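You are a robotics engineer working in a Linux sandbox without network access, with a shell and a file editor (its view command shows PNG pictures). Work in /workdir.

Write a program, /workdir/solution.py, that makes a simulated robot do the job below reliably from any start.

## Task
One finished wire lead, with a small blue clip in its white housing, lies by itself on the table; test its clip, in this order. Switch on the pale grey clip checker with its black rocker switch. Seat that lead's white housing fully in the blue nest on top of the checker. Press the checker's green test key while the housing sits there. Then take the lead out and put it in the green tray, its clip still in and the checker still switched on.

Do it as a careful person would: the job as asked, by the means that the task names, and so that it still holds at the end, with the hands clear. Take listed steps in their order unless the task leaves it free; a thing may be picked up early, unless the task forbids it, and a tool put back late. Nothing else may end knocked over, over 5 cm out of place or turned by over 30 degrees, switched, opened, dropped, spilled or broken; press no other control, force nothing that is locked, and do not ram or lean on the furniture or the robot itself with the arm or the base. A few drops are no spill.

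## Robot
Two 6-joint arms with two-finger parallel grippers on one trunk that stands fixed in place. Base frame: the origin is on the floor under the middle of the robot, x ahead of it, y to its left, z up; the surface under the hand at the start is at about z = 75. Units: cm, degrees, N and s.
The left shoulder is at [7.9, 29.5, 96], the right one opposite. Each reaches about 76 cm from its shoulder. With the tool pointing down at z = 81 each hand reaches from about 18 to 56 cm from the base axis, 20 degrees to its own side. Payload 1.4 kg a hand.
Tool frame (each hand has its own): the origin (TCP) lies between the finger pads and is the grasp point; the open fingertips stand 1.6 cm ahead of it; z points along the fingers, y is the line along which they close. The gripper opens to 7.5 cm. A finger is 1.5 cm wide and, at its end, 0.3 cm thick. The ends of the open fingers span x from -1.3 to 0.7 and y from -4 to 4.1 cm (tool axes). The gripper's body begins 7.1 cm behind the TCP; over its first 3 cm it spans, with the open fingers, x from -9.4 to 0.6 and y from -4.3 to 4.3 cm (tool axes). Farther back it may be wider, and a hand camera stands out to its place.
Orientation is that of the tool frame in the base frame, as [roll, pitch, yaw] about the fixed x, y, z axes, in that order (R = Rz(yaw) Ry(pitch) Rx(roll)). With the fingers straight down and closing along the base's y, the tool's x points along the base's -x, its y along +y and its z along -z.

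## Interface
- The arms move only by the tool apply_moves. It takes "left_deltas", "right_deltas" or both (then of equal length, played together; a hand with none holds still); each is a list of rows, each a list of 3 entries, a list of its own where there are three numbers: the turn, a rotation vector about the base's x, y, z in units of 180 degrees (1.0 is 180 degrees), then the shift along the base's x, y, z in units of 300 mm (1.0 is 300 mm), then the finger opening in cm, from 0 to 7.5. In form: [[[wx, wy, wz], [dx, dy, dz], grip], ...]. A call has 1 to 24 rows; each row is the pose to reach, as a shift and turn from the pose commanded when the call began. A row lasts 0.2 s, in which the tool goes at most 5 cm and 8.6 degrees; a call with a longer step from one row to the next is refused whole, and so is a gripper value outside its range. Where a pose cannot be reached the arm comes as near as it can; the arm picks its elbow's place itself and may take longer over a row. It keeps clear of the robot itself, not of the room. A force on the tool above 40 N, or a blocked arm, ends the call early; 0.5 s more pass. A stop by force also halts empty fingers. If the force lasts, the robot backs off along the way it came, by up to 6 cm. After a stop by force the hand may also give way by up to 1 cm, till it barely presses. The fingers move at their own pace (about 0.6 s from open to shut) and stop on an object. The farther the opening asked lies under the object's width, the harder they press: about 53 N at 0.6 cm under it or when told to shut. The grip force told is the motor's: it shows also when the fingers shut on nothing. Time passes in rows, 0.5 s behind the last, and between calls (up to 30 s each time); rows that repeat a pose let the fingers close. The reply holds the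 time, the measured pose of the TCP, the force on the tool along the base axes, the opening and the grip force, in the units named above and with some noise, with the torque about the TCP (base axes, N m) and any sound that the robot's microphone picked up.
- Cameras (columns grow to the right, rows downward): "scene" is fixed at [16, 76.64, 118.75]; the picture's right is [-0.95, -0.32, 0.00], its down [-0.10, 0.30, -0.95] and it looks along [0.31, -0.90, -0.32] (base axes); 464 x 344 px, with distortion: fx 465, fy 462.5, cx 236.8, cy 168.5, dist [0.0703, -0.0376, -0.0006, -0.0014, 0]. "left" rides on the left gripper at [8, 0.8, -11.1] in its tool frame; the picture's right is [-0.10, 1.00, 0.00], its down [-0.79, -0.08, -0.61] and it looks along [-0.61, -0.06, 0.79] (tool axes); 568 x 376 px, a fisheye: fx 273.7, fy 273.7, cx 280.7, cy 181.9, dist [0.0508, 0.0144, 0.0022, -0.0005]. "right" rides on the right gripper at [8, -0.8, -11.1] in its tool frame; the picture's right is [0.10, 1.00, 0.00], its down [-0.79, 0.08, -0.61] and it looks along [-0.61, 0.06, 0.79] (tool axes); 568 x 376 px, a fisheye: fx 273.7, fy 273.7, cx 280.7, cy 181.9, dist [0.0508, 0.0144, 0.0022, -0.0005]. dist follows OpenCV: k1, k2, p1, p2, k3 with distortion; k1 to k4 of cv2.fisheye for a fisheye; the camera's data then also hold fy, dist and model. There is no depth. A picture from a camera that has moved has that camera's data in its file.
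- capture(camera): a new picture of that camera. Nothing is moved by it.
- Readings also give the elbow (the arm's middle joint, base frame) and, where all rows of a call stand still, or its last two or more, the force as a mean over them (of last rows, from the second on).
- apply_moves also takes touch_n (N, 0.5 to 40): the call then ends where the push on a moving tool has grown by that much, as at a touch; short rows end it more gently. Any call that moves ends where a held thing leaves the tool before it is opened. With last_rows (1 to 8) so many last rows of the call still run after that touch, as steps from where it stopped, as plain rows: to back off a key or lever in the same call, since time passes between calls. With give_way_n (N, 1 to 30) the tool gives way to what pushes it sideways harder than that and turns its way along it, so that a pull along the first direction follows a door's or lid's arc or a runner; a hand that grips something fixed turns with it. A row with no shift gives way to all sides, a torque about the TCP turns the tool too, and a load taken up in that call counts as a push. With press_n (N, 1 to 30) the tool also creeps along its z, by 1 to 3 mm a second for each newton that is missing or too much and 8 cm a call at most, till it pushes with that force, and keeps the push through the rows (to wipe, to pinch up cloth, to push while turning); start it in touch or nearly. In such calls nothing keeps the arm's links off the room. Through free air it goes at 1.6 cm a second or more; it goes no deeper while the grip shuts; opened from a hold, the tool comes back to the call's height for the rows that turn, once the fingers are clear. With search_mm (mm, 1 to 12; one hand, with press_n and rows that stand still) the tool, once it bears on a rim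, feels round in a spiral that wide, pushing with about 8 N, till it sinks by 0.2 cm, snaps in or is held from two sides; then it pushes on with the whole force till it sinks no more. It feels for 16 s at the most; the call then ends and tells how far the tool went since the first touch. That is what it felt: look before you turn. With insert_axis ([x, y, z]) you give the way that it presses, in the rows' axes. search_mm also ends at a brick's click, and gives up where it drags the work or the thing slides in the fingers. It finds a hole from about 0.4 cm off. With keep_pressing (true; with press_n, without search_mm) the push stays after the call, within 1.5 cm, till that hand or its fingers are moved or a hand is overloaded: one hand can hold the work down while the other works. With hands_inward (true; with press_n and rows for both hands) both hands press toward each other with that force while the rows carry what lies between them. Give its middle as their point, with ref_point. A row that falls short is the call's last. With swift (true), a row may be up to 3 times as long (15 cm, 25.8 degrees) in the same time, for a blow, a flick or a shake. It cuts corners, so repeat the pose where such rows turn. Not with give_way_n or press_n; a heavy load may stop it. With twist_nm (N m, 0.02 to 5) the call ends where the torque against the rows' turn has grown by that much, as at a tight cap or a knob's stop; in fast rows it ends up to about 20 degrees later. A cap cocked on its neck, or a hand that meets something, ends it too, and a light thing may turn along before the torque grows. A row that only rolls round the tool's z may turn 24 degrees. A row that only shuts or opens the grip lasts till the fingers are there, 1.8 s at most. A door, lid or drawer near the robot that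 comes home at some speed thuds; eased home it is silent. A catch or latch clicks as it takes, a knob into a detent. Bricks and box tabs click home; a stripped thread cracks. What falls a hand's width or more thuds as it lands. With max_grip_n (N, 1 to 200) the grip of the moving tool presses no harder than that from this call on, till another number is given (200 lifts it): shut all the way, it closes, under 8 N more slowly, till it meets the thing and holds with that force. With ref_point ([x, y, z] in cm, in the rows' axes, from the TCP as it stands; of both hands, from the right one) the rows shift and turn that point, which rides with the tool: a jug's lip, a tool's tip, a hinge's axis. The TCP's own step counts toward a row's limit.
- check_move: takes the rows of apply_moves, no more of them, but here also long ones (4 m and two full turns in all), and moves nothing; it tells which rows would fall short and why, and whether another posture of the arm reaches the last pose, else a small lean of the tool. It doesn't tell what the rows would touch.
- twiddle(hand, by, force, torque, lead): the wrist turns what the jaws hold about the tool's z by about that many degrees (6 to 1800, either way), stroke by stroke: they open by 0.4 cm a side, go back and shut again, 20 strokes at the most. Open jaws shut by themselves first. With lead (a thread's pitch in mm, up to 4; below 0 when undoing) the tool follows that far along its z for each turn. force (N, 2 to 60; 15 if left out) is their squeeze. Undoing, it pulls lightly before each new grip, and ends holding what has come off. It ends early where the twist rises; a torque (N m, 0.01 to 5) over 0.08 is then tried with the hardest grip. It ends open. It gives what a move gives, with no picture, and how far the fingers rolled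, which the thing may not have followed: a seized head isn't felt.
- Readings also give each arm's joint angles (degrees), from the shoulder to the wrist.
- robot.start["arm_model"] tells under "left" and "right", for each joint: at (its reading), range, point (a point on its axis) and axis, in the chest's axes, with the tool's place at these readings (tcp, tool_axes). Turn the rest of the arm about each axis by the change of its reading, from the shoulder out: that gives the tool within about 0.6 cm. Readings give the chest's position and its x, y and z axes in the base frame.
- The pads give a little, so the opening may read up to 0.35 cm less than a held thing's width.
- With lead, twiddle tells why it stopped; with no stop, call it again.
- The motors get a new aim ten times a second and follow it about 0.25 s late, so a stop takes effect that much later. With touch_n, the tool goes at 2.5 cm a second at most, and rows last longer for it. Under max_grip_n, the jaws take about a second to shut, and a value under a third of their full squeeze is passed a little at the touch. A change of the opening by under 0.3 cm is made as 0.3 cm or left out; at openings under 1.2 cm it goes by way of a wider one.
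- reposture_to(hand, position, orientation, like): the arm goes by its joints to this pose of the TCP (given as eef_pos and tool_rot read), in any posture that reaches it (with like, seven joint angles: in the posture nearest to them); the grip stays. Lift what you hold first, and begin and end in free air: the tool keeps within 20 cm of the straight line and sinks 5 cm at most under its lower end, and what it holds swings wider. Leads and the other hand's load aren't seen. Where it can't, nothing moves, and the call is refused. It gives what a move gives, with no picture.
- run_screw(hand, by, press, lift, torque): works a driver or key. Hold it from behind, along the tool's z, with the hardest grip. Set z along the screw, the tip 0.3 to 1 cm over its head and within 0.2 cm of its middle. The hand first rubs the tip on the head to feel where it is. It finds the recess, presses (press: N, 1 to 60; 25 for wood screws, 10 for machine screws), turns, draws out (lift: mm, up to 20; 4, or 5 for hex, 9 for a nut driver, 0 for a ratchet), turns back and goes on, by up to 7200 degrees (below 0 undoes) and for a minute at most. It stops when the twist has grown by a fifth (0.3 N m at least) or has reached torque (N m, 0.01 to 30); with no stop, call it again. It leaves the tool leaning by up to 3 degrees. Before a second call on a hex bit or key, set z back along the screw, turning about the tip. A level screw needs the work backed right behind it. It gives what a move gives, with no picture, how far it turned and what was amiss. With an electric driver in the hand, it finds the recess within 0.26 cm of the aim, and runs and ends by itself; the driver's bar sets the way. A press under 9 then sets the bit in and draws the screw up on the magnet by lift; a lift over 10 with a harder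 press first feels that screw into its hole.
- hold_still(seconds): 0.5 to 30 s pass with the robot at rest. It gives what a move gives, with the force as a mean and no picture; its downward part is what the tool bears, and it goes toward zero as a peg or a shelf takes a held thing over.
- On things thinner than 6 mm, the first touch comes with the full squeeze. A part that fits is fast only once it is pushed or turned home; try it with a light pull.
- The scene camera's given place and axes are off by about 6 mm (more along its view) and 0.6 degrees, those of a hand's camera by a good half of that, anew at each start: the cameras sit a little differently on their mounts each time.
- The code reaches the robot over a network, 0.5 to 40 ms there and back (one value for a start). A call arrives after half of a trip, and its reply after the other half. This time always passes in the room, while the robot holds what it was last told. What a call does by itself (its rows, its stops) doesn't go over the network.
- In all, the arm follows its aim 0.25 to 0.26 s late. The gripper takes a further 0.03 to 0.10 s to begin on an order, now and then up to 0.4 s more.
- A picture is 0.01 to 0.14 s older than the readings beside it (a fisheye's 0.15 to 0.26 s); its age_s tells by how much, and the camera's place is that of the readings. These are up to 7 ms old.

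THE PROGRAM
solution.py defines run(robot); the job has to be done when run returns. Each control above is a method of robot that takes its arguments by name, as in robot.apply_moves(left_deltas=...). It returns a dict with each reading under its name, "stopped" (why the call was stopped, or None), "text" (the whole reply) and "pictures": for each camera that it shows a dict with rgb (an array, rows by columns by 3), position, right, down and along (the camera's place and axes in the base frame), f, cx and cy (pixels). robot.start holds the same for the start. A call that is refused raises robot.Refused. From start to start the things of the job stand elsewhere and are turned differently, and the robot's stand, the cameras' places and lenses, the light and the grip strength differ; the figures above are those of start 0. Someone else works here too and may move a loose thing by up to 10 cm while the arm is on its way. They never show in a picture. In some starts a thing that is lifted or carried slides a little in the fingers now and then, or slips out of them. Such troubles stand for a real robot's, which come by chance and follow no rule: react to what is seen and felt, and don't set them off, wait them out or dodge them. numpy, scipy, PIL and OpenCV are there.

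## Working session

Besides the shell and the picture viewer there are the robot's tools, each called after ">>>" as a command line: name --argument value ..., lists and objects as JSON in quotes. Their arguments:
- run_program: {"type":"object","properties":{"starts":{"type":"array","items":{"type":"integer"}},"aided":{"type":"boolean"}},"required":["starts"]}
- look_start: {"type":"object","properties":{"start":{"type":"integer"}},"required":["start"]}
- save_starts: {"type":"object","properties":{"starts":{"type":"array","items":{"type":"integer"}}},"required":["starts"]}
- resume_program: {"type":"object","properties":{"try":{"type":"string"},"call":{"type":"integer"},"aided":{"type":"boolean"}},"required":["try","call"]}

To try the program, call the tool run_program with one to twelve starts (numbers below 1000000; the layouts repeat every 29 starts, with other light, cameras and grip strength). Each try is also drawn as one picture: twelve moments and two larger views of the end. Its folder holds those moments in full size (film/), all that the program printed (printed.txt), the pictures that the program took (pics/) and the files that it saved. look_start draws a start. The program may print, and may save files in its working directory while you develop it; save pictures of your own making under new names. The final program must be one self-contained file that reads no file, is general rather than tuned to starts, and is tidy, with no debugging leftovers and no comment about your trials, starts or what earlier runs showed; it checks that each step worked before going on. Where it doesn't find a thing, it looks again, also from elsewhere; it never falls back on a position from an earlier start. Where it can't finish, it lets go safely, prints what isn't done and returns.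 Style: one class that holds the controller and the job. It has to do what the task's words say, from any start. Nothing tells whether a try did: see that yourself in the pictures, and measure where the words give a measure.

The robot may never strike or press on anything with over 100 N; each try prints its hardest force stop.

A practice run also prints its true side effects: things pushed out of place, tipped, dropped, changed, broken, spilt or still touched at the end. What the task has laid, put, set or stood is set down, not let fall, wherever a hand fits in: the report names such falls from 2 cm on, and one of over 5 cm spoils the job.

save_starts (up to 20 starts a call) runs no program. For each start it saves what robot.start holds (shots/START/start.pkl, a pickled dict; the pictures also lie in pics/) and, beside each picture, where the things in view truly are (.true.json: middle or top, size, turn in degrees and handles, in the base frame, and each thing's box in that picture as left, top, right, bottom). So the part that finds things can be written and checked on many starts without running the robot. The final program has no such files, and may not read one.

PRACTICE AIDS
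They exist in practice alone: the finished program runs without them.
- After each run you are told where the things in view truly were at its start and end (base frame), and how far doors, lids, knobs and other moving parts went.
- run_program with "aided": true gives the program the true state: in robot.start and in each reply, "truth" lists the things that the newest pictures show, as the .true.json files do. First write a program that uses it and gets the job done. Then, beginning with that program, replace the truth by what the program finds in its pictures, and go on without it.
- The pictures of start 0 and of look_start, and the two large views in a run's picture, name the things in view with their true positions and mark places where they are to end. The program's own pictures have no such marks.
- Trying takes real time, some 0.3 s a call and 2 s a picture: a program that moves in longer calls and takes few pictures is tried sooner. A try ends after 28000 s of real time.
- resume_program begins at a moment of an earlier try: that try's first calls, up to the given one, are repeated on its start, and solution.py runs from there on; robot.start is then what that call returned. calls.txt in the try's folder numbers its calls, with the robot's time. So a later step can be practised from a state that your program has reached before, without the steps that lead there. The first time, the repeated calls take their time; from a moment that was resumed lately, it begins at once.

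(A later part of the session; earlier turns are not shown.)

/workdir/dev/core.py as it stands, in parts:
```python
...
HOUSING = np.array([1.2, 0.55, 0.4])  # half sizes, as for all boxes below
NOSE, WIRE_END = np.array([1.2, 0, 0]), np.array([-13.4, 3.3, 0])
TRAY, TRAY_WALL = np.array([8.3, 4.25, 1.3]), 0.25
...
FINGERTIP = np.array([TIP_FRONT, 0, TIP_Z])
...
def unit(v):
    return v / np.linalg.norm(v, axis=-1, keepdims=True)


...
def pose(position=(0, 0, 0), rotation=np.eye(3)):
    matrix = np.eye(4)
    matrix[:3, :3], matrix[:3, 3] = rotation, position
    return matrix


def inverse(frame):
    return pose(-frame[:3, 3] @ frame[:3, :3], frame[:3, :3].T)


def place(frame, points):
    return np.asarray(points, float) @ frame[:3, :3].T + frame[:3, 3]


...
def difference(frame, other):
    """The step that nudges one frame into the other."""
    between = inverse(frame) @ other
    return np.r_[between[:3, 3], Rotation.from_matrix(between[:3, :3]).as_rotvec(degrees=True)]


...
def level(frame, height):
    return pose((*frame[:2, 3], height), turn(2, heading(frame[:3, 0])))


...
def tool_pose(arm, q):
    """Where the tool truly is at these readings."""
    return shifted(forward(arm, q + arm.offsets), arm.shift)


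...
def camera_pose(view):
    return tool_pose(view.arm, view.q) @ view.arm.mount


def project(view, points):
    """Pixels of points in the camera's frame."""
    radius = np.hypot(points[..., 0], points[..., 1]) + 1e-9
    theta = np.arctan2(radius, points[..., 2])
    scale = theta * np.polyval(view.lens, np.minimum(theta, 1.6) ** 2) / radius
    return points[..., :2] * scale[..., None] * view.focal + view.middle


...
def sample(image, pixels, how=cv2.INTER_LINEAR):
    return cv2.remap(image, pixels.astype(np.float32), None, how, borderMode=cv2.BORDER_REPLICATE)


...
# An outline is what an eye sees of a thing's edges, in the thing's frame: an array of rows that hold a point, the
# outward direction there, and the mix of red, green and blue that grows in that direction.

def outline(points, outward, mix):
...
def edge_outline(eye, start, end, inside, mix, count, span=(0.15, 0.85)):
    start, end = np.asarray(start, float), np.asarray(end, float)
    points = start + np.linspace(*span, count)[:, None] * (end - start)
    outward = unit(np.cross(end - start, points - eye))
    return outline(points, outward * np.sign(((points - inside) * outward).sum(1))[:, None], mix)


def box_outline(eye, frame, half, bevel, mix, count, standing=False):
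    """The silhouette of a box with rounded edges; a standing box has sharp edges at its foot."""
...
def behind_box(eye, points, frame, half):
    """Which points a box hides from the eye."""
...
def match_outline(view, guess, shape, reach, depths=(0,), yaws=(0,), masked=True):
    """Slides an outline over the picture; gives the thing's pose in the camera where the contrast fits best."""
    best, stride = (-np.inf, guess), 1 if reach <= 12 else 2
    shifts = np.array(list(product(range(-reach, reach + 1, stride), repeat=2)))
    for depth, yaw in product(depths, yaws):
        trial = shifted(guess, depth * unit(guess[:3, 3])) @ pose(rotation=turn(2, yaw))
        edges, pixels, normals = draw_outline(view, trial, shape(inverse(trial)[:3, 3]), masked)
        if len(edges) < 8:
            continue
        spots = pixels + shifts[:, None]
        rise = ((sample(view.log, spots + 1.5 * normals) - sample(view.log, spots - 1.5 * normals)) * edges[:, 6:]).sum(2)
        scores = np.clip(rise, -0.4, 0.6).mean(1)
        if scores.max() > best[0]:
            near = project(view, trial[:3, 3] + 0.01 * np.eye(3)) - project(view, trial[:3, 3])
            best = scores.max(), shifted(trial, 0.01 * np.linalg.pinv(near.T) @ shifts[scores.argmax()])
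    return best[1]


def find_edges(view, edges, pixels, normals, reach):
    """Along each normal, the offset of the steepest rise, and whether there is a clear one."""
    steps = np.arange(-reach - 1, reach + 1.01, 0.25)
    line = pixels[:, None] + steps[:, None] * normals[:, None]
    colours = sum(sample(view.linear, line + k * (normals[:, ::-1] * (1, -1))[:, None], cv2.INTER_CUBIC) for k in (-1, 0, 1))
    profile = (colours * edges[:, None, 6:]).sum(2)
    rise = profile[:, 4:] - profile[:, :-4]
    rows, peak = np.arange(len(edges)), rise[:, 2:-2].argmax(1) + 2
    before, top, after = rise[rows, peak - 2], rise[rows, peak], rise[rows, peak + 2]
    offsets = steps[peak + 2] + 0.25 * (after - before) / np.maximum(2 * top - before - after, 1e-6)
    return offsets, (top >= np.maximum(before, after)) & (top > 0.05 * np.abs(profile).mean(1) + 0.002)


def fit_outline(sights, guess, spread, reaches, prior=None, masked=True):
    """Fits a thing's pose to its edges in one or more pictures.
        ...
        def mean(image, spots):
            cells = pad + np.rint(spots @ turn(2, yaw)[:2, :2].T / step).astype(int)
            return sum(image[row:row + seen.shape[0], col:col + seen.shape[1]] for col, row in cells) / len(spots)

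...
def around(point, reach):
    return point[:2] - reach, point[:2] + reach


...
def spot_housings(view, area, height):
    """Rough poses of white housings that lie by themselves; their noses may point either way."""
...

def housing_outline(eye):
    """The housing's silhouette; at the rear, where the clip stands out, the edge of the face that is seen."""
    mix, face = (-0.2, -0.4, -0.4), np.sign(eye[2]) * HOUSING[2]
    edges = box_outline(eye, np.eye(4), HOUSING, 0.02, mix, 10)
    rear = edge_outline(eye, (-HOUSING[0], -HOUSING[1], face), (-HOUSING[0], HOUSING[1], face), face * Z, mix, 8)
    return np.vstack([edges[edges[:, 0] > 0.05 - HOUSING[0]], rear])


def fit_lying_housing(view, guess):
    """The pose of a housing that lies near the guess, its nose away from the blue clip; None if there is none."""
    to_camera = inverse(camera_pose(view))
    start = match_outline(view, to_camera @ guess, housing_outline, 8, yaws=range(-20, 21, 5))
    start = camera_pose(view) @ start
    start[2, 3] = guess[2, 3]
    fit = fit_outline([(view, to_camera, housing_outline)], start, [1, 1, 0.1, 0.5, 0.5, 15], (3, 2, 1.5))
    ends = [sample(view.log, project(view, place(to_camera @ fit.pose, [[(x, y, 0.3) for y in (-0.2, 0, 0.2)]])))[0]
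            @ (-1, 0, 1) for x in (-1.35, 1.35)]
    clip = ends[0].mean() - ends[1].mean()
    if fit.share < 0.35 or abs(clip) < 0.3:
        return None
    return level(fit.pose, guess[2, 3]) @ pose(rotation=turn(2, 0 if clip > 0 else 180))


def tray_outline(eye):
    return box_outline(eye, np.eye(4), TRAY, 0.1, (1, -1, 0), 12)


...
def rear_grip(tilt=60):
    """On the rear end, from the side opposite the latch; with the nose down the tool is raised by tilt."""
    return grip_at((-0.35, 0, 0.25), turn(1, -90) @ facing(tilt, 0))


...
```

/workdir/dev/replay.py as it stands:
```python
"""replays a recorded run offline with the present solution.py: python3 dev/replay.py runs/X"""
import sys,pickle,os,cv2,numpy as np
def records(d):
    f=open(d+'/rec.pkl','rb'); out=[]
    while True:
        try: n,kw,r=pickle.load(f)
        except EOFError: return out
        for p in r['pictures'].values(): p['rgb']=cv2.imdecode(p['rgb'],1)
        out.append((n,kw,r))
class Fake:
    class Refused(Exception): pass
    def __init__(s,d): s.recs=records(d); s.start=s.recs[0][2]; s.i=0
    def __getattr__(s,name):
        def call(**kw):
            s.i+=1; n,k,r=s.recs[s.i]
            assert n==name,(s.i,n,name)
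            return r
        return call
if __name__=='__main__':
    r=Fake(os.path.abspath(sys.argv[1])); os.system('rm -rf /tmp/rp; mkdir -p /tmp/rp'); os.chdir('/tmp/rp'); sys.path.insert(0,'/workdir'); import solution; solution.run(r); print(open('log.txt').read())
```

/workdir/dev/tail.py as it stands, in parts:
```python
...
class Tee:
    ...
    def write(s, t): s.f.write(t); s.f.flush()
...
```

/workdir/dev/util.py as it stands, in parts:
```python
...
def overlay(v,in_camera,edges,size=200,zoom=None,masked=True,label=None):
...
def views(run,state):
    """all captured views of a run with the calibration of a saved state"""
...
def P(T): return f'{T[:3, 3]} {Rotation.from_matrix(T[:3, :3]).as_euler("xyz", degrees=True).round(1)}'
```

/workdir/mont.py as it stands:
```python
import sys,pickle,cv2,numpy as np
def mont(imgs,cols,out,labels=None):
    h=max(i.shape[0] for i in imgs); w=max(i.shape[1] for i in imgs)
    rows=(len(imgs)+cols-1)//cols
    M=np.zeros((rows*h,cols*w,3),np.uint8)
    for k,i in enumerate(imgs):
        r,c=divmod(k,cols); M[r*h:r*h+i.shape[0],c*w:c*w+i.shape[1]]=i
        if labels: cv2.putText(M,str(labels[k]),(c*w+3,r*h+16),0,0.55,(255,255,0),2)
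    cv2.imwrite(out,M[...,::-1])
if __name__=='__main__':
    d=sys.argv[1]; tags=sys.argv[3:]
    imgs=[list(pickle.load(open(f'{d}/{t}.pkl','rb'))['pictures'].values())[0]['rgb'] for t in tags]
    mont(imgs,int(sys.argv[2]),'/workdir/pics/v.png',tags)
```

```bash
cd /workdir && tail -n 2 runs/017_start*/log.txt; grep -n "Trying" runs/017_start5/log.txt | cut -c1-100 | uniq -c -f1 | head -30; cat fits.py pv.py dev/util.py; python3 fits.py runs/017_start5 5 24:39
```

```text
==> runs/017_start0/log.txt <==
[413 796s f145] END False
real time 1820

==> runs/017_start4/log.txt <==
[606 1100s f83] END False
real time 2107

==> runs/017_start5/log.txt <==
[391 586s f84] END False
real time 1368
     26 35:Trying again: the housing did not enter the nest
import sys,glob,cv2
from mont import mont
d=sys.argv[1]; fs=sorted(glob.glob(d+'/fits/*.png'))
sel=[]
for a in sys.argv[3:]:
    lo,_,hi=a.partition(':'); sel+=fs[int(lo or 0):int(hi) if hi else None] if _ else [fs[int(lo)]]
mont([cv2.imread(f)[...,::-1] for f in sel or fs],int(sys.argv[2]),'/workdir/pics/v.png')
"""pv.py rundir cols [a:b ...] : montage of the captured pictures"""
import sys; sys.path.insert(0,'/workdir/dev')
from replay import records
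from mont import mont
import numpy as np
r=records(sys.argv[1]); pics=[(i,k,p['rgb']) for i,(n,kw,x) in enumerate(r) if n=='capture' for k,p in x['pictures'].items()]
sel=[]
for a in sys.argv[3:]:
    lo,_,hi=a.partition(':'); sel+=pics[int(lo or 0):int(hi) if hi else None] if _ else [p for p in pics if p[0]==int(lo)]
sel=sel or pics
mont([((p[2]/255.)**.8*255).astype(np.uint8) for p in sel],int(sys.argv[2]),'/workdir/pics/p.png',[f'{p[0]} {p[1]}' for p in sel])
import sys,pickle,json,glob,time; sys.path[:0]=['/workdir','/workdir/dev']
from core import *
from mont import mont
np.set_printoptions(precision=2,suppress=True,linewidth=220)
def pview(r,h,start):
    arm=read_arm(start,h); arm.q=backward(arm,read_tool(r,h)); arm.opening=r[h+'_gripper_width']
    return read_view(r['pictures'][h],arm)
def rgb(v): return (v.linear**(1/2.2)*255).clip(0,255).astype(np.uint8)
def overlay(v,in_camera,edges,size=200,zoom=None,masked=True,label=None):
    e,p,n=draw_outline(v,in_camera,edges,masked)
    if not len(p): return cv2.resize(rgb(v),(size*2,size*2))
    c=(p.min(0)+p.max(0))/2; w=max((p.max(0)-p.min(0)).max()*1.2+10,40); z=zoom or 2*size/w
    M=np.array([[z,0,size-c[0]*z],[0,z,size-c[1]*z]])
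    o=cv2.warpAffine(((v.linear/np.percentile(v.linear,99.5)).clip(0,1)**(1/2.4)*255).astype(np.uint8),M,(2*size,2*size),flags=cv2.INTER_CUBIC)
    for a in p*z+M[:,2]: cv2.circle(o,tuple((a*16).astype(int)),20,(255,0,255),-1,cv2.LINE_AA,4)
    if label: cv2.putText(o,label,(3,14),0,0.45,(255,255,0),1)
    return o
from replay import records
import copy
def views(run,state):
    """all captured views of a run with the calibration of a saved state"""
    st=pickle.load(open(state,'rb')); arms={a.name:a for a in st['arms']}; out={}; last={}
    for i,(n,kw,r) in enumerate(records(run)):
        if 'left_eef_pos' in r: last=r
        if n=='capture':
            h=kw['camera']; a=arms[h]; a.q=read_joints(a,last); a.opening=last[h+'_gripper_width']
            v=read_view(r['pictures'][h],a); v.truth={t['name']:t for t in r.get('truth') or []}; v.reply=last; v.tools={k:tool_pose(b,read_joints(b,last)) for k,b in arms.items()}; out[i]=v
    return st,out
def P(T): return f'{T[:3, 3]} {Rotation.from_matrix(T[:3, :3]).as_euler("xyz", degrees=True).round(1)}'
```

View /workdir/pics/v.png

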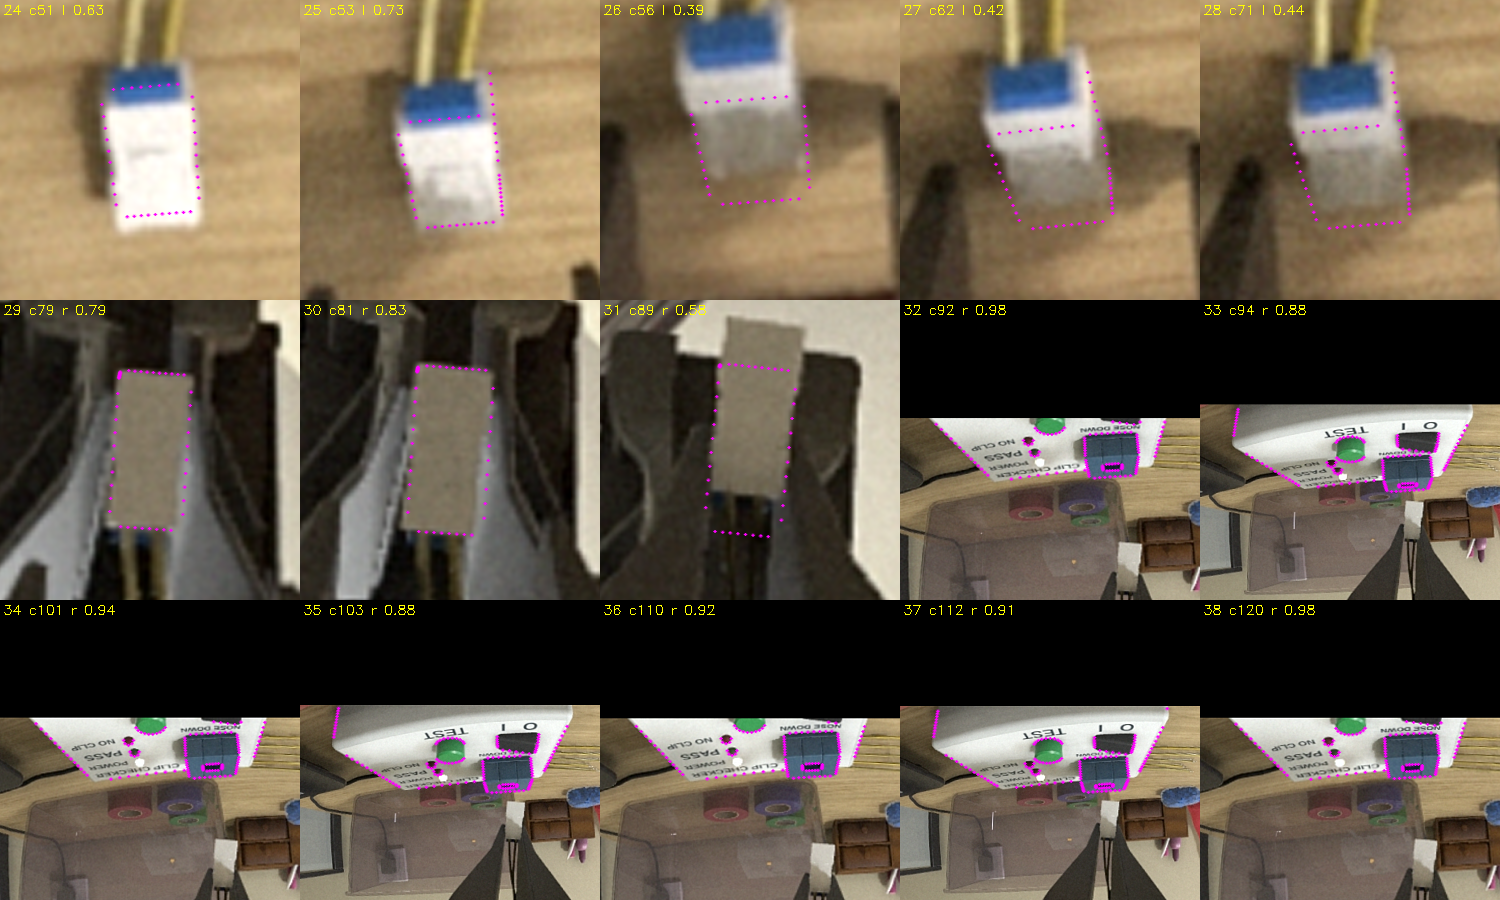

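```bash
cd /workdir && python3 pv.py runs/017_start4 3 7:13 && cp pics/p.png pics/p1.png && python3 pv.py runs/017_start0 3 33:42
```

```text
(no output)
```

View /workdir/pics/p1.png

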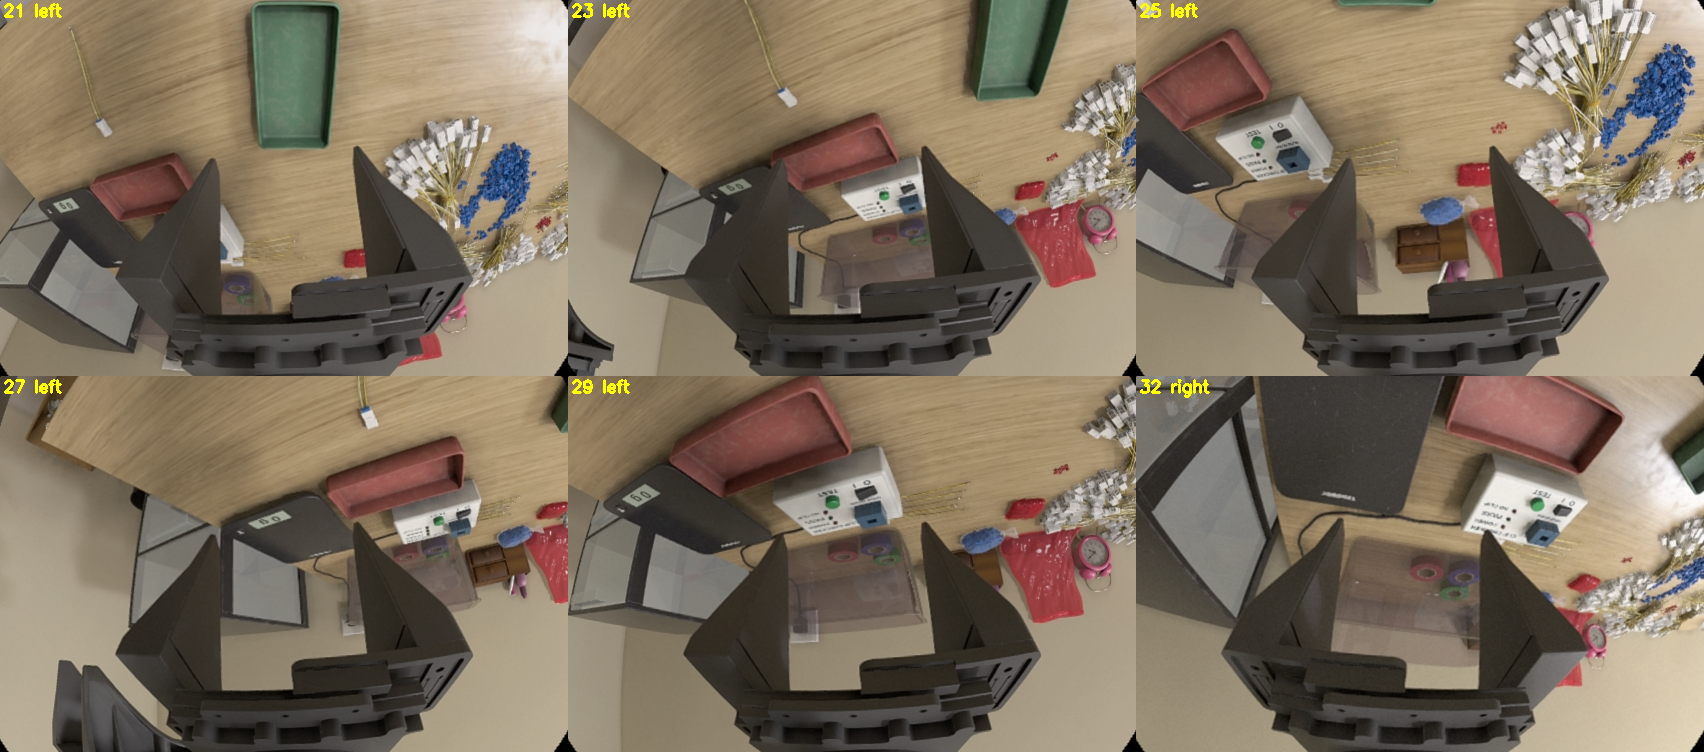

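View /workdir/pics/p.png

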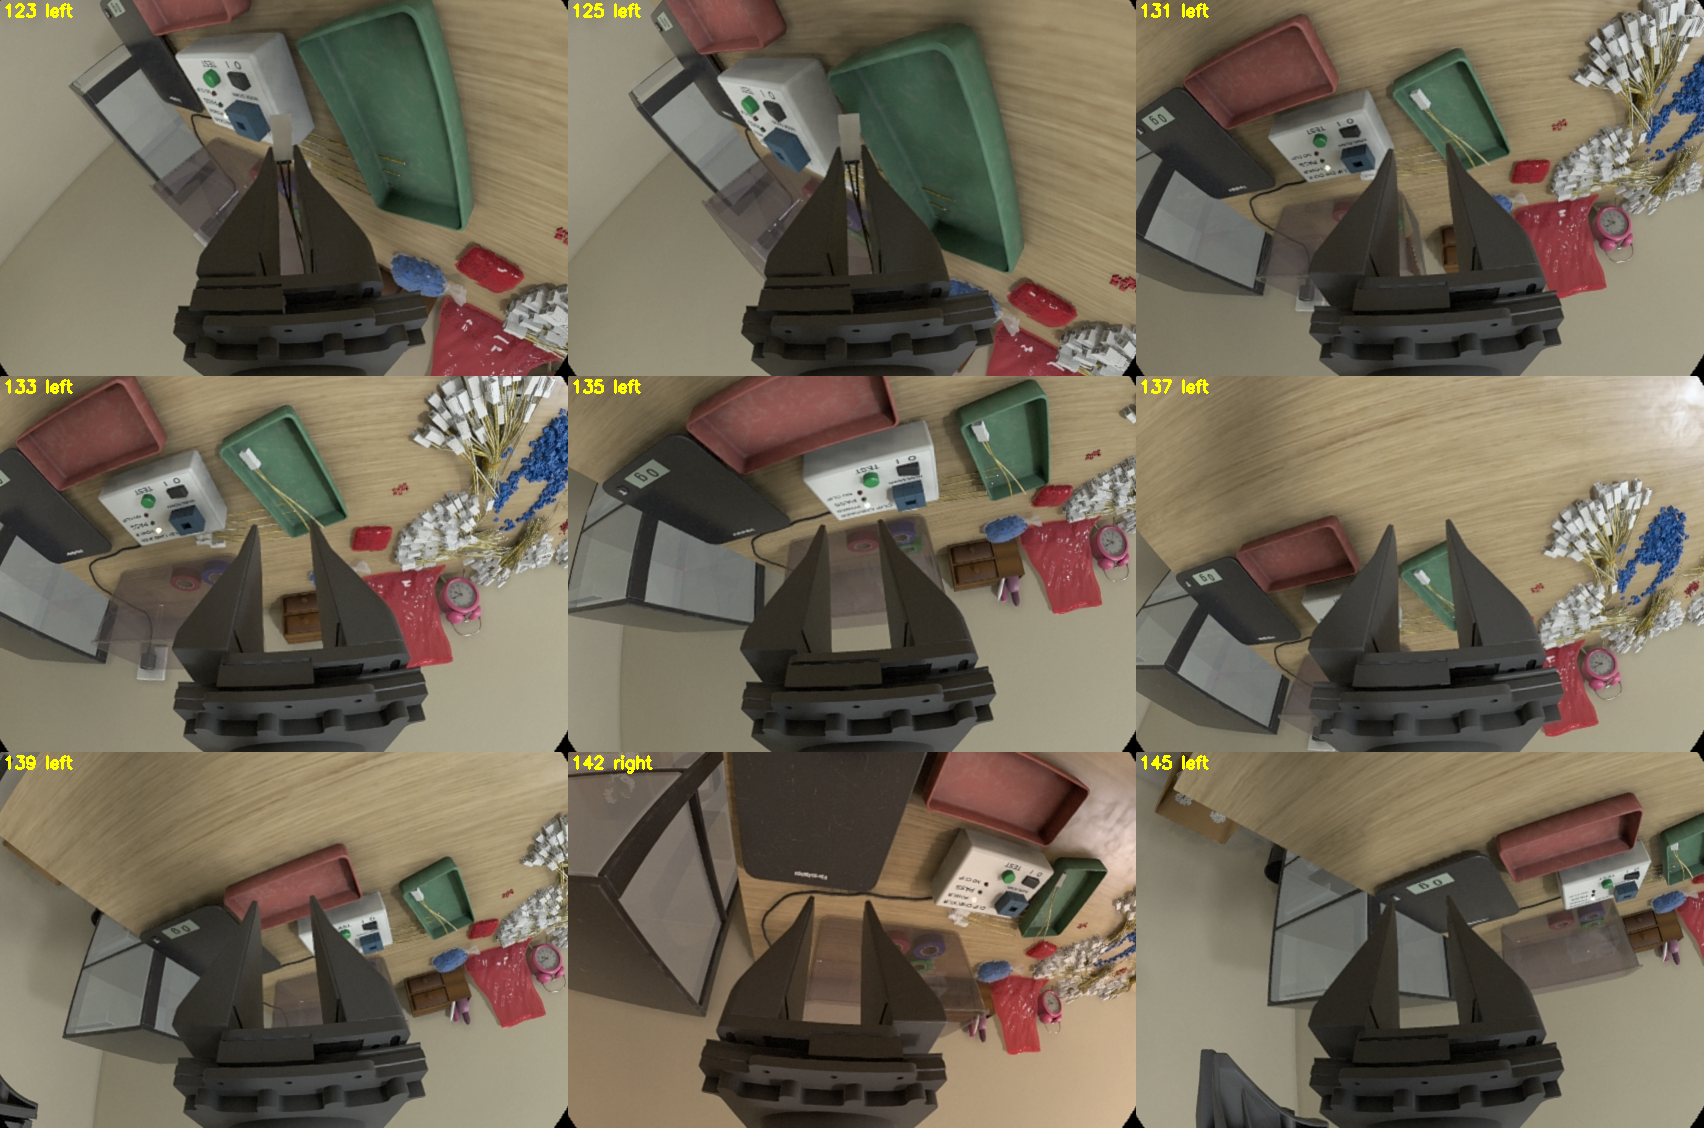

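```bash
cd /workdir
sed -n 318,338p dev/core.py; cat dev/replay.py mont.py; ls runs/017_start5 | head -30
```

```text
    rocker = pose(ROCKER_AT, turn(0, ROCKER_TILT if "power" in lit else -ROCKER_TILT))
    nest = pose((0, 0, DECK / 2))
    case = box_outline(eye, pose(CASE_AT), CASE, 0.47, (0, 0, -1), 14)
    parts = [np.vstack([box_outline(eye, nest, NEST, 0.04, (1, 0, 0), 8, standing=True),
                        face_outline(eye, MOUTH, 0, (0, 0.5, 0.5), (5, 5))[:20 if eye[2] > 3 else 0]]),
             key_outline(eye), box_outline(eye, rocker, ROCKER, 0.12, (0.3, 0.4, 0.3), 5),
             np.vstack([lamp_outline(eye, np.array(middle)) for name, middle in LAMPS.items() if name not in lit])]
    parts = [part[part[:, 2] > DECK - 0.02] for part in parts] + [case[case[:, 2] > 0.5 - NEST_HEIGHT]]
    solids = [(nest, NEST + 0.1), (pose(KEY_TOP - 0.45 * Z), np.array([0.8, 0.8, 0.55])), (rocker, ROCKER + 0.1)]
    for i, (frame, half) in enumerate(solids):
        parts = [part if k == i else part[~behind_box(eye, part[:, :3], frame, half)] for k, part in enumerate(parts)]
    return np.vstack(parts)


def finger_outline(eye, opening):
    parts, mix = [], (0.3, 0.4, 0.3)
    for side in (-1, 1):
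        y = side * opening / 2
        front, back, outer = (TIP_FRONT, y, TIP_Z), (TIP_BACK, y, TIP_Z), (TIP_FRONT, y + side * 0.3, TIP_Z)
        inside = np.array([0, y + side * 0.4, 0])
        parts += [edge_outline(eye, front, outer, inside, mix, 3, (0.35, 0.65)),
"""replays a recorded run offline with the present solution.py: python3 dev/replay.py runs/X"""
import sys,pickle,os,cv2,numpy as np
def records(d):
    f=open(d+'/rec.pkl','rb'); out=[]
    while True:
        try: n,kw,r=pickle.load(f)
        except EOFError: return out
        for p in r['pictures'].values(): p['rgb']=cv2.imdecode(p['rgb'],1)
        out.append((n,kw,r))
class Fake:
    class Refused(Exception): pass
    def __init__(s,d): s.recs=records(d); s.start=s.recs[0][2]; s.i=0
    def __getattr__(s,name):
        def call(**kw):
            s.i+=1; n,k,r=s.recs[s.i]
            assert n==name,(s.i,n,name)
            return r
        return call
if __name__=='__main__':
    r=Fake(os.path.abspath(sys.argv[1])); os.system('rm -rf /tmp/rp; mkdir -p /tmp/rp'); os.chdir('/tmp/rp'); sys.path.insert(0,'/workdir'); import solution; solution.run(r); print(open('log.txt').read())
import sys,pickle,cv2,numpy as np
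def mont(imgs,cols,out,labels=None):
    h=max(i.shape[0] for i in imgs); w=max(i.shape[1] for i in imgs)
    rows=(len(imgs)+cols-1)//cols
    M=np.zeros((rows*h,cols*w,3),np.uint8)
    for k,i in enumerate(imgs):
        r,c=divmod(k,cols); M[r*h:r*h+i.shape[0],c*w:c*w+i.shape[1]]=i
        if labels: cv2.putText(M,str(labels[k]),(c*w+3,r*h+16),0,0.55,(255,255,0),2)
    cv2.imwrite(out,M[...,::-1])
if __name__=='__main__':
    d=sys.argv[1]; tags=sys.argv[3:]
    imgs=[list(pickle.load(open(f'{d}/{t}.pkl','rb'))['pictures'].values())[0]['rgb'] for t in tags]
    mont(imgs,int(sys.argv[2]),'/workdir/pics/v.png',tags)
calls.txt
film
film.png
fits
log.txt
pics
printed.txt
rec.pkl
solution.py
state_000.pkl
state_035.pkl
state_045.pkl
state_073.pkl
state_089.pkl
state_099.pkl
state_108.pkl
state_118.pkl
state_127.pkl
state_136.pkl
state_148.pkl
state_157.pkl
state_174.pkl
state_184.pkl
state_194.pkl
state_204.pkl
state_214.pkl
state_230.pkl
state_246.pkl
state_257.pkl
state_267.pkl
```

```bash
cd /workdir && python3 - <<'E'
s=open('dev/core.py').read()
s=s.replace('''# outward direction there, and the mix of red, green and blue that grows in that direction.
''','''# outward direction there, and the mix of red, green and blue that grows in that direction, or ANY change of colour.

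ANY = (0, 0, 0)

''')
s=s.replace('''        rise = ((sample(view.log, spots + 1.5 * normals) - sample(view.log, spots - 1.5 * normals)) * edges[:, 6:]).sum(2)
        scores = np.clip(rise, -0.4, 0.6).mean(1)
''','''        change = sample(view.log, spots + 1.5 * normals) - sample(view.log, spots - 1.5 * normals)
        rise = np.where(edges[:, 6:].any(1), (change * edges[:, 6:]).sum(2), 0.6 * np.tanh(np.linalg.norm(change, axis=2) / 0.6))
        scores = np.clip(rise, -0.4, 0.6).mean(1)
''')
s=s.replace('''    profile = (colours * edges[:, None, 6:]).sum(2)
''','''    inner, outer = colours[:, :len(steps) // 3].mean(1) + 0.01, colours[:, -len(steps) // 3:].mean(1) + 0.01
    mix = np.where(edges[:, 6:].any(1, keepdims=True), edges[:, 6:], unit((outer - inner + 1e-6) / (outer + inner) ** 2))
    profile = (colours * mix[:, None]).sum(2)
''')
a=s.index('def housing_outline'); b=s.index('def tray_outline')
s=s[:a]+'''def housing_outline(eye):
    housing = box_outline(eye, np.eye(4), HOUSING, 0.02, ANY, 10)
    clip = box_outline(eye, pose(CLIP_AT), CLIP, 0.02, (1, 0, -1), 6)
    face = np.sign(eye[2]) * HOUSING[2]
    rear = edge_outline(eye, (-HOUSING[0], -CLIP[1], face), (-HOUSING[0], CLIP[1], face), face * Z, (-1, 0, 1), 10)
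    clip = clip[~behind_box(eye, clip[:, :3], np.eye(4), HOUSING) & (clip[:, 0] < -HOUSING[0] - 0.05)]
    return np.vstack([housing[housing[:, 0] > 0.05 - HOUSING[0]], clip, rear])


def colour_at(view, frame, points):
    """The mean log colour at points of a frame."""
    return sample(view.log, project(view, place(inverse(camera_pose(view)) @ frame, points))[None])[0].mean(0)


def fit_lying_housing(view, guess, yaws=range(-20, 21, 5)):
    """The pose of a housing with a blue clip that lies near the guess; None if there is none."""
    to_camera = inverse(camera_pose(view))
    start = camera_pose(view) @ match_outline(view, to_camera @ guess, housing_outline, 10, yaws=yaws)
    start[2, 3] = guess[2, 3]
    fit = fit_outline([(view, to_camera, housing_outline)], start, [1, 1, 0.1, 0.5, 0.5, 15], (3, 2, 1.5))
    clip, body = (colour_at(view, fit.pose, [(x, y, z) for y in (-0.2, 0, 0.2)]) for x, z in ((-1.37, CLIP[2]), (0, HOUSING[2])))
    return level(fit.pose, guess[2, 3]) if fit.share > 0.35 and (clip - body) @ (-1, 0, 1) > 0.4 else None


'''+s[b:]
s=s.replace('''NOSE, WIRE_END =''','''CLIP_AT, CLIP = np.array([-1.325, 0, 0]), np.array([0.125, 0.47, 0.3])
NOSE, WIRE_END =''')
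open('dev/core.py','w').write(s)
E
cat > /tmp/t3.py <<'E'
import sys; sys.path.insert(0,'/workdir/dev')
from util import *
import core
imgs=[]
F=[]
_f=core.fit_outline
def f(*a,**k):
    r=_f(*a,**k); F.append(r); return r
core.fit_outline=f
for run,state,calls,guess in (('017_start5','state_073',(48,51,53,56,62,71),(45.3,-9)),('017_start0','state_066',(54,56,58,64),(38.1,-2.8)),('017_start4','state_305',(289,291,293,297,303),(39.2,-8.5))):
    st,V=views(f'/workdir/runs/{run}',f'/workdir/runs/{run}/{state}.pkl')
    lead=None
    for c in calls:
        if c not in V: print('no',c); continue
        v=V[c]
        if lead is None:
            g=level(next(spot_housings(v,around(np.array(guess),5),75.6)),75.4); lead=fit_lying_housing(v,g,[a+b for a in range(-20,21,5) for b in (0,180)])
        else:
            h=place(tool_pose(v.arm,v.q),FINGERTIP)[2]
            lead=fit_lying_housing(v,level(lead,75.4 if h>75.7 else h+0.4))
        ic=inverse(camera_pose(v))@F[-1].pose
        print(run,c,P(F[-1].pose),round(F[-1].share,2),lead is not None)
        lead=level(F[-1].pose,75.4)
        imgs.append(overlay(v,ic,housing_outline(inverse(ic)[:3,3]),150,label=f'{c} {F[-1].share:.2f}'))
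mont(imgs,5,'/workdir/pics/v.png')
E
python3 /tmp/t3.py
```

```text
017_start5 48 [44.96 -9.32 75.33] [ 0.   0.2 -1.8] 0.72 True
017_start5 51 [45.5  -8.86 75.31] [ 0.1 -0.  -1.5] 0.41 False
017_start5 53 [46.03 -8.71 75.31] [ 0.1  0.3 -2.5] 0.72 True
017_start5 56 [45.8  -8.7  75.82] [-0.1 -0.1 -2.8] 0.44 True
017_start5 62 [45.82 -8.77 75.74] [-0.1  0.  -1.9] 0.53 True
017_start5 71 [45.84 -8.93 75.65] [-0.1  0.1 -2.2] 0.51 True
017_start0 54 [38.2  -2.97 75.36] [ 0.   0.1 14.5] 0.54 True
no 56
no 58
017_start0 64 [38.31 -2.6  75.43] [-0.1 -0.  -0.5] 0.49 True
017_start4 289 [39.33 -8.41 75.38] [ 0.   0.1 10.9] 0.49 True
no 291
no 293
017_start4 297 [39.49 -8.48 75.39] [0.  0.  0.5] 0.52 True
017_start4 303 [39.49 -8.45 75.39] [0.  0.  0.3] 0.46 True
```

View /workdir/pics/v.png

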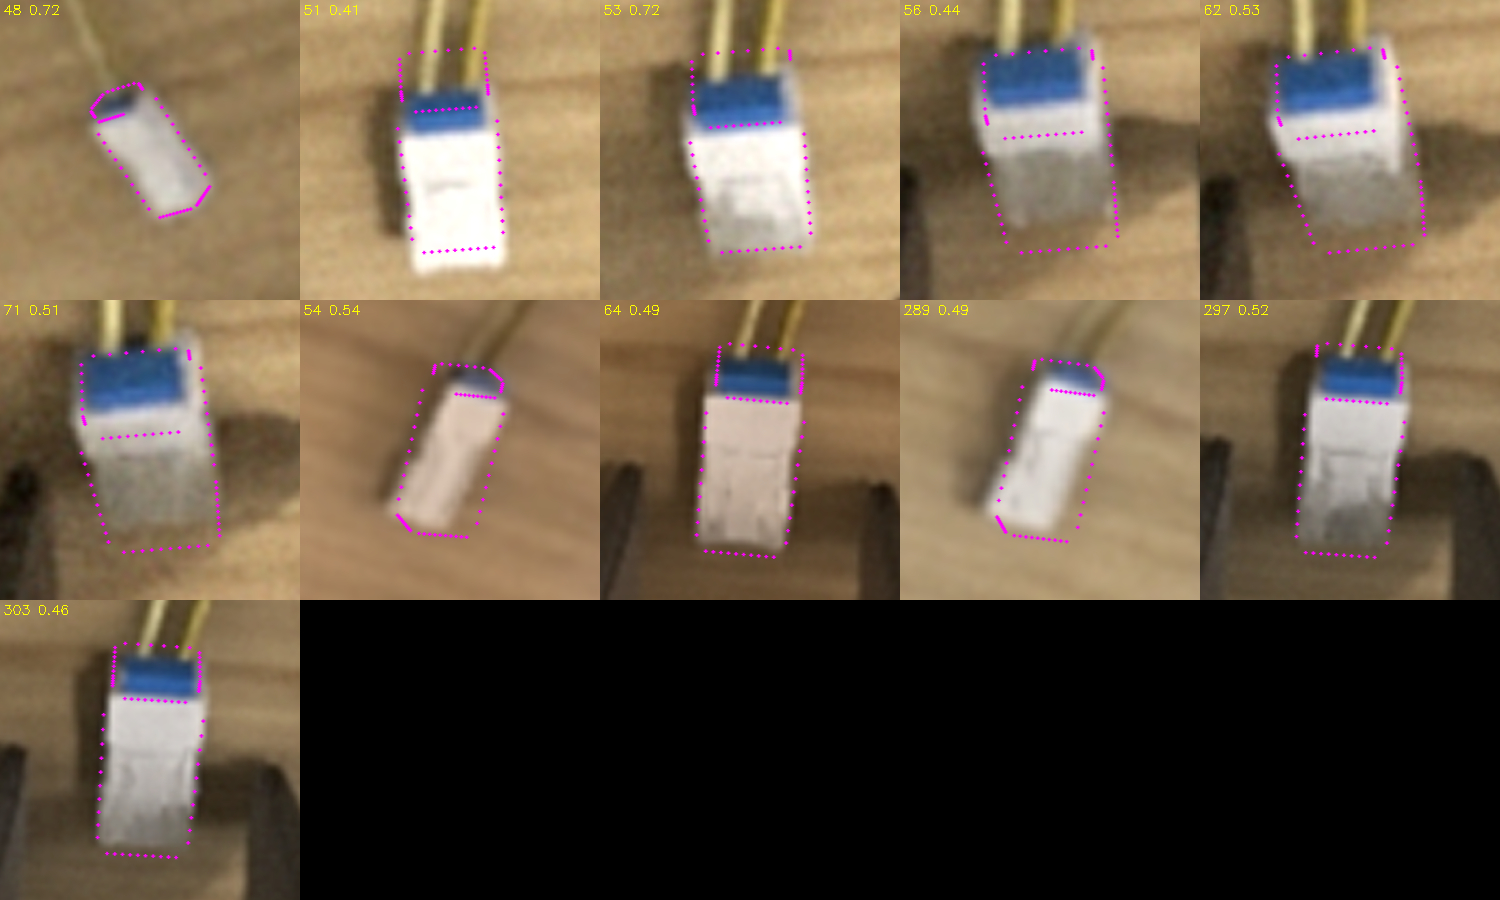

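```bash
cd /workdir && python3 - <<'E'
s=open('dev/core.py').read()
s=s.replace('''CLIP_AT, CLIP = np.array([-1.325, 0, 0]), np.array([0.125, 0.47, 0.3])
''','''BODY_AT, BODY = np.array([0, 0, -0.06]), np.array([1.2, 0.55, 0.34])  # the housing without its latch
CLIP_AT, CLIP = np.array([-1.325, 0, 0.1]), np.array([0.125, 0.42, 0.17])
''')
a=s.index('def housing_outline'); b=s.index('def colour_at')
s=s[:a]+'''def housing_outline(eye):
    body = box_outline(eye, pose(BODY_AT), BODY, 0.02, ANY, 10)
    clip = box_outline(eye, pose(CLIP_AT), CLIP, 0.02, (1, 0, -1), 6)
    clip = clip[~behind_box(eye, clip[:, :3], pose(BODY_AT), BODY) & (clip[:, 0] < -BODY[0] - 0.05)]
    corners = BODY_AT + BODY * [(-1, side * 0.8, np.sign(eye[2])) for side in (-1, 1)]
    rear = edge_outline(eye, *corners, corners.mean(0) + X, (-1, 0, 1) if eye[2] > 0 else ANY, 10)
    return np.vstack([body[body[:, 0] > 0.05 - BODY[0]], clip, rear])


'''+s[b:]
s=s.replace("for x, z in ((-1.37, CLIP[2]), (0, HOUSING[2])))","for x, z in ((-1.37, 0.2), (0, 0.3)))")
open('dev/core.py','w').write(s)
E
sed -i 's/(54,56,58,64)/(54,57,59,64)/; s/(289,291,293,297,303)/(289,292,294,297,303)/' /tmp/t3.py; python3 /tmp/t3.py
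```

```text
017_start5 48 [44.91 -9.26 75.4 ] [ 0.  -0.  -0.3] 0.86 False
017_start5 51 [45.26 -8.86 75.32] [ 0.  -0.  -1.6] 0.43 False
017_start5 53 [45.35 -8.7  75.4 ] [ 0.   0.  -4.5] 0.51 False
017_start5 56 [45.54 -8.7  75.73] [-0.1  0.1 -1.8] 0.65 True
017_start5 62 [45.74 -8.78 75.7 ] [-0.   0.3 -1.1] 0.61 True
017_start5 71 [45.64 -8.91 75.64] [-0.2  0.5 -1.6] 0.72 True
017_start0 54 [38.17 -2.93 75.35] [ 0.   0.1 13.7] 0.69 True
017_start0 57 [38.36 -2.52 75.32] [0.1 0.2 1.7] 0.65 True
017_start0 59 [38.34 -2.57 75.32] [0.1 0.1 0.6] 0.74 True
017_start0 64 [38.39 -2.61 75.45] [-0.   0.   0.7] 0.63 True
017_start4 289 [39.33 -8.39 75.37] [-0.   0.1  8.8] 0.53 True
017_start4 292 [39.52 -8.3  75.33] [ 0.2  0.1 -0.1] 0.58 True
017_start4 294 [39.5  -8.41 75.31] [ 0.1  0.3 -0.3] 0.75 True
017_start4 297 [39.55 -8.45 75.28] [ 0.1  0.2 -0.7] 0.75 True
017_start4 303 [39.54 -8.42 75.3 ] [ 0.1  0.3 -0.7] 0.75 True
```

View /workdir/pics/v.png

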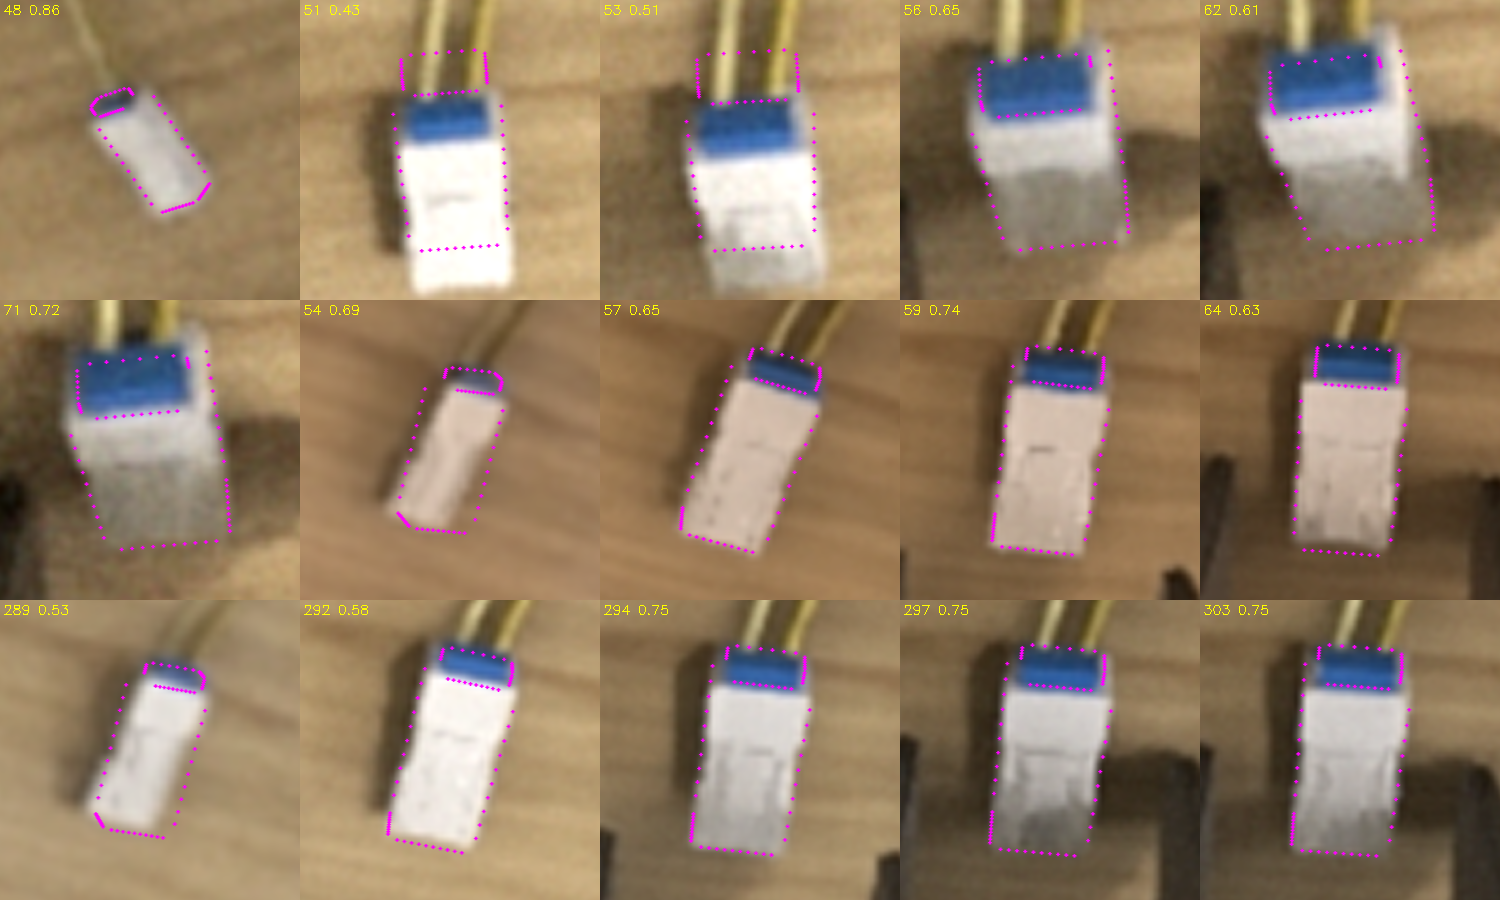

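```bash
cd /workdir && cat > /tmp/t4.py <<'E'
import sys; sys.path.insert(0,'/workdir/dev')
from util import *
imgs=[]
for run,state,lo,hi in (('017_start5','state_089',88,112),('017_start0','state_083',82,126),('017_start4','state_321',320,362)):
    st,V=views(f'/workdir/runs/{run}',f'/workdir/runs/{run}/{state}.pkl')
    arm=next(a for a in st['arms'] if a.held is not None)
    for c,v in V.items():
        if not(lo<c<hi) or v.arm is not arm or abs(v.opening-1)>0.2: continue
        guess=inverse(rear_grip()); to=inverse(arm.mount)
        start=arm.mount@match_outline(v,to@guess,housing_outline,12,masked=False)
        fit=fit_outline([(v,to,housing_outline)],start,[0.5,0.3,0.3,1.5,3,1.5],(3,2,1.5),guess,masked=False)
        print(run,c,difference(guess,start)[:3],difference(guess,fit.pose),round(fit.share,2),np.sqrt(np.diag(fit.covariance)))
        ic=to@fit.pose
        imgs.append(overlay(v,ic,housing_outline(inverse(ic)[:3,3]),120,zoom=3.2,masked=False,label=f'{c} {fit.share:.2f}'))
mont(imgs,7,'/workdir/pics/v.png')
E
python3 /tmp/t4.py
```

```text
017_start5 89 [-0.05  0.    0.  ] [-0.03  0.03  0.01 -0.43 -1.15  2.96] 0.76 [0.01 0.01 0.06 0.99 1.91 0.29]
017_start5 92 [-0.05  0.    0.  ] [-0.05  0.04  0.1  -0.14 -0.42 -0.28] 0.83 [0.01 0.01 0.06 1.07 1.68 0.29]
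017_start5 94 [-0.05  0.    0.  ] [-0.05  0.05  0.1   0.02 -0.56 -0.19] 0.88 [0.01 0.01 0.06 1.07 1.72 0.29]
017_start5 101 [-0.1   0.01  0.  ] [-0.05  0.04  0.09 -0.31 -0.55  0.11] 0.85 [0.01 0.01 0.06 1.07 1.74 0.29]
017_start5 103 [-0.1   0.06 -0.  ] [-0.05  0.05  0.11  0.27 -0.92 -0.36] 0.86 [0.01 0.01 0.06 1.08 1.72 0.29]
017_start5 110 [-0.05  0.    0.  ] [-0.05  0.04  0.08 -0.26 -0.87  0.17] 0.88 [0.01 0.01 0.06 1.06 1.71 0.27]
017_start0 83 [-0.06  0.05  0.  ] [-0.04  0.01 -0.11 -0.17 -5.79 -1.14] 0.83 [0.01 0.01 0.05 1.02 1.12 0.34]
017_start0 86 [0. 0. 0.] [-0.01 -0.02  0.05  0.59  0.19  0.39] 0.9 [0.01 0.01 0.06 1.02 1.75 0.27]
017_start0 88 [ 0.   -0.05 -0.  ] [-0.   -0.01  0.01  0.44  0.08  0.1 ] 0.85 [0.01 0.01 0.06 1.19 1.78 0.44]
017_start0 121 [ 0.16 -0.04 -0.01] [ 0.09 -0.01  0.32  0.84 -0.39  1.04] 0.83 [0.01 0.01 0.06 1.06 1.87 0.32]
017_start0 123 [ 0.05  0.   -0.  ] [ 0.1  -0.02  0.25  0.27 -0.47  1.21] 0.76 [0.01 0.01 0.06 1.12 1.73 0.29]
017_start0 125 [ 0.06 -0.05 -0.  ] [ 0.1  -0.01  0.31  0.82  0.03  1.11] 0.85 [0.01 0.   0.06 1.03 1.91 0.26]
017_start4 321 [ 0.1   0.01 -0.  ] [ 0.05 -0.02 -0.09 -0.42 -0.75 -1.25] 0.82 [0.01 0.01 0.05 0.99 1.65 0.29]
017_start4 324 [ 0.06 -0.05 -0.  ] [ 0.05 -0.04 -0.12  0.76 -0.44  0.09] 0.92 [0.01 0.01 0.06 1.14 1.69 0.42]
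017_start4 326 [ 0.06 -0.05 -0.  ] [ 0.05 -0.04 -0.1   0.59 -0.47 -0.07] 0.89 [0.01 0.01 0.06 1.15 1.73 0.42]
017_start4 353 [ 0.32 -0.08 -0.  ] [ 0.25 -0.03  0.33  0.66 -0.55  0.6 ] 0.88 [0.01 0.01 0.06 1.03 1.84 0.28]
017_start4 355 [ 0.32 -0.08 -0.  ] [ 0.25 -0.03  0.33  0.72 -0.33  0.65] 0.89 [0.01 0.01 0.06 1.03 1.79 0.28]
017_start4 357 [ 0.27 -0.08 -0.  ] [ 0.25 -0.04  0.34  0.91 -0.72  0.6 ] 0.87 [0.01 0.01 0.06 1.2  1.84 0.42]
017_start4 359 [ 0.32 -0.03 -0.  ] [ 0.24 -0.03  0.36  0.55 -0.83  0.38] 0.82 [0.01 0.01 0.06 1.04 1.8  0.35]
017_start4 361 [ 0.21  0.02 -0.  ] [ 0.23 -0.02  0.31  0.11 -2.97 -0.45] 0.74 [0.01 0.01 0.07 1.06 1.94 0.36]
```

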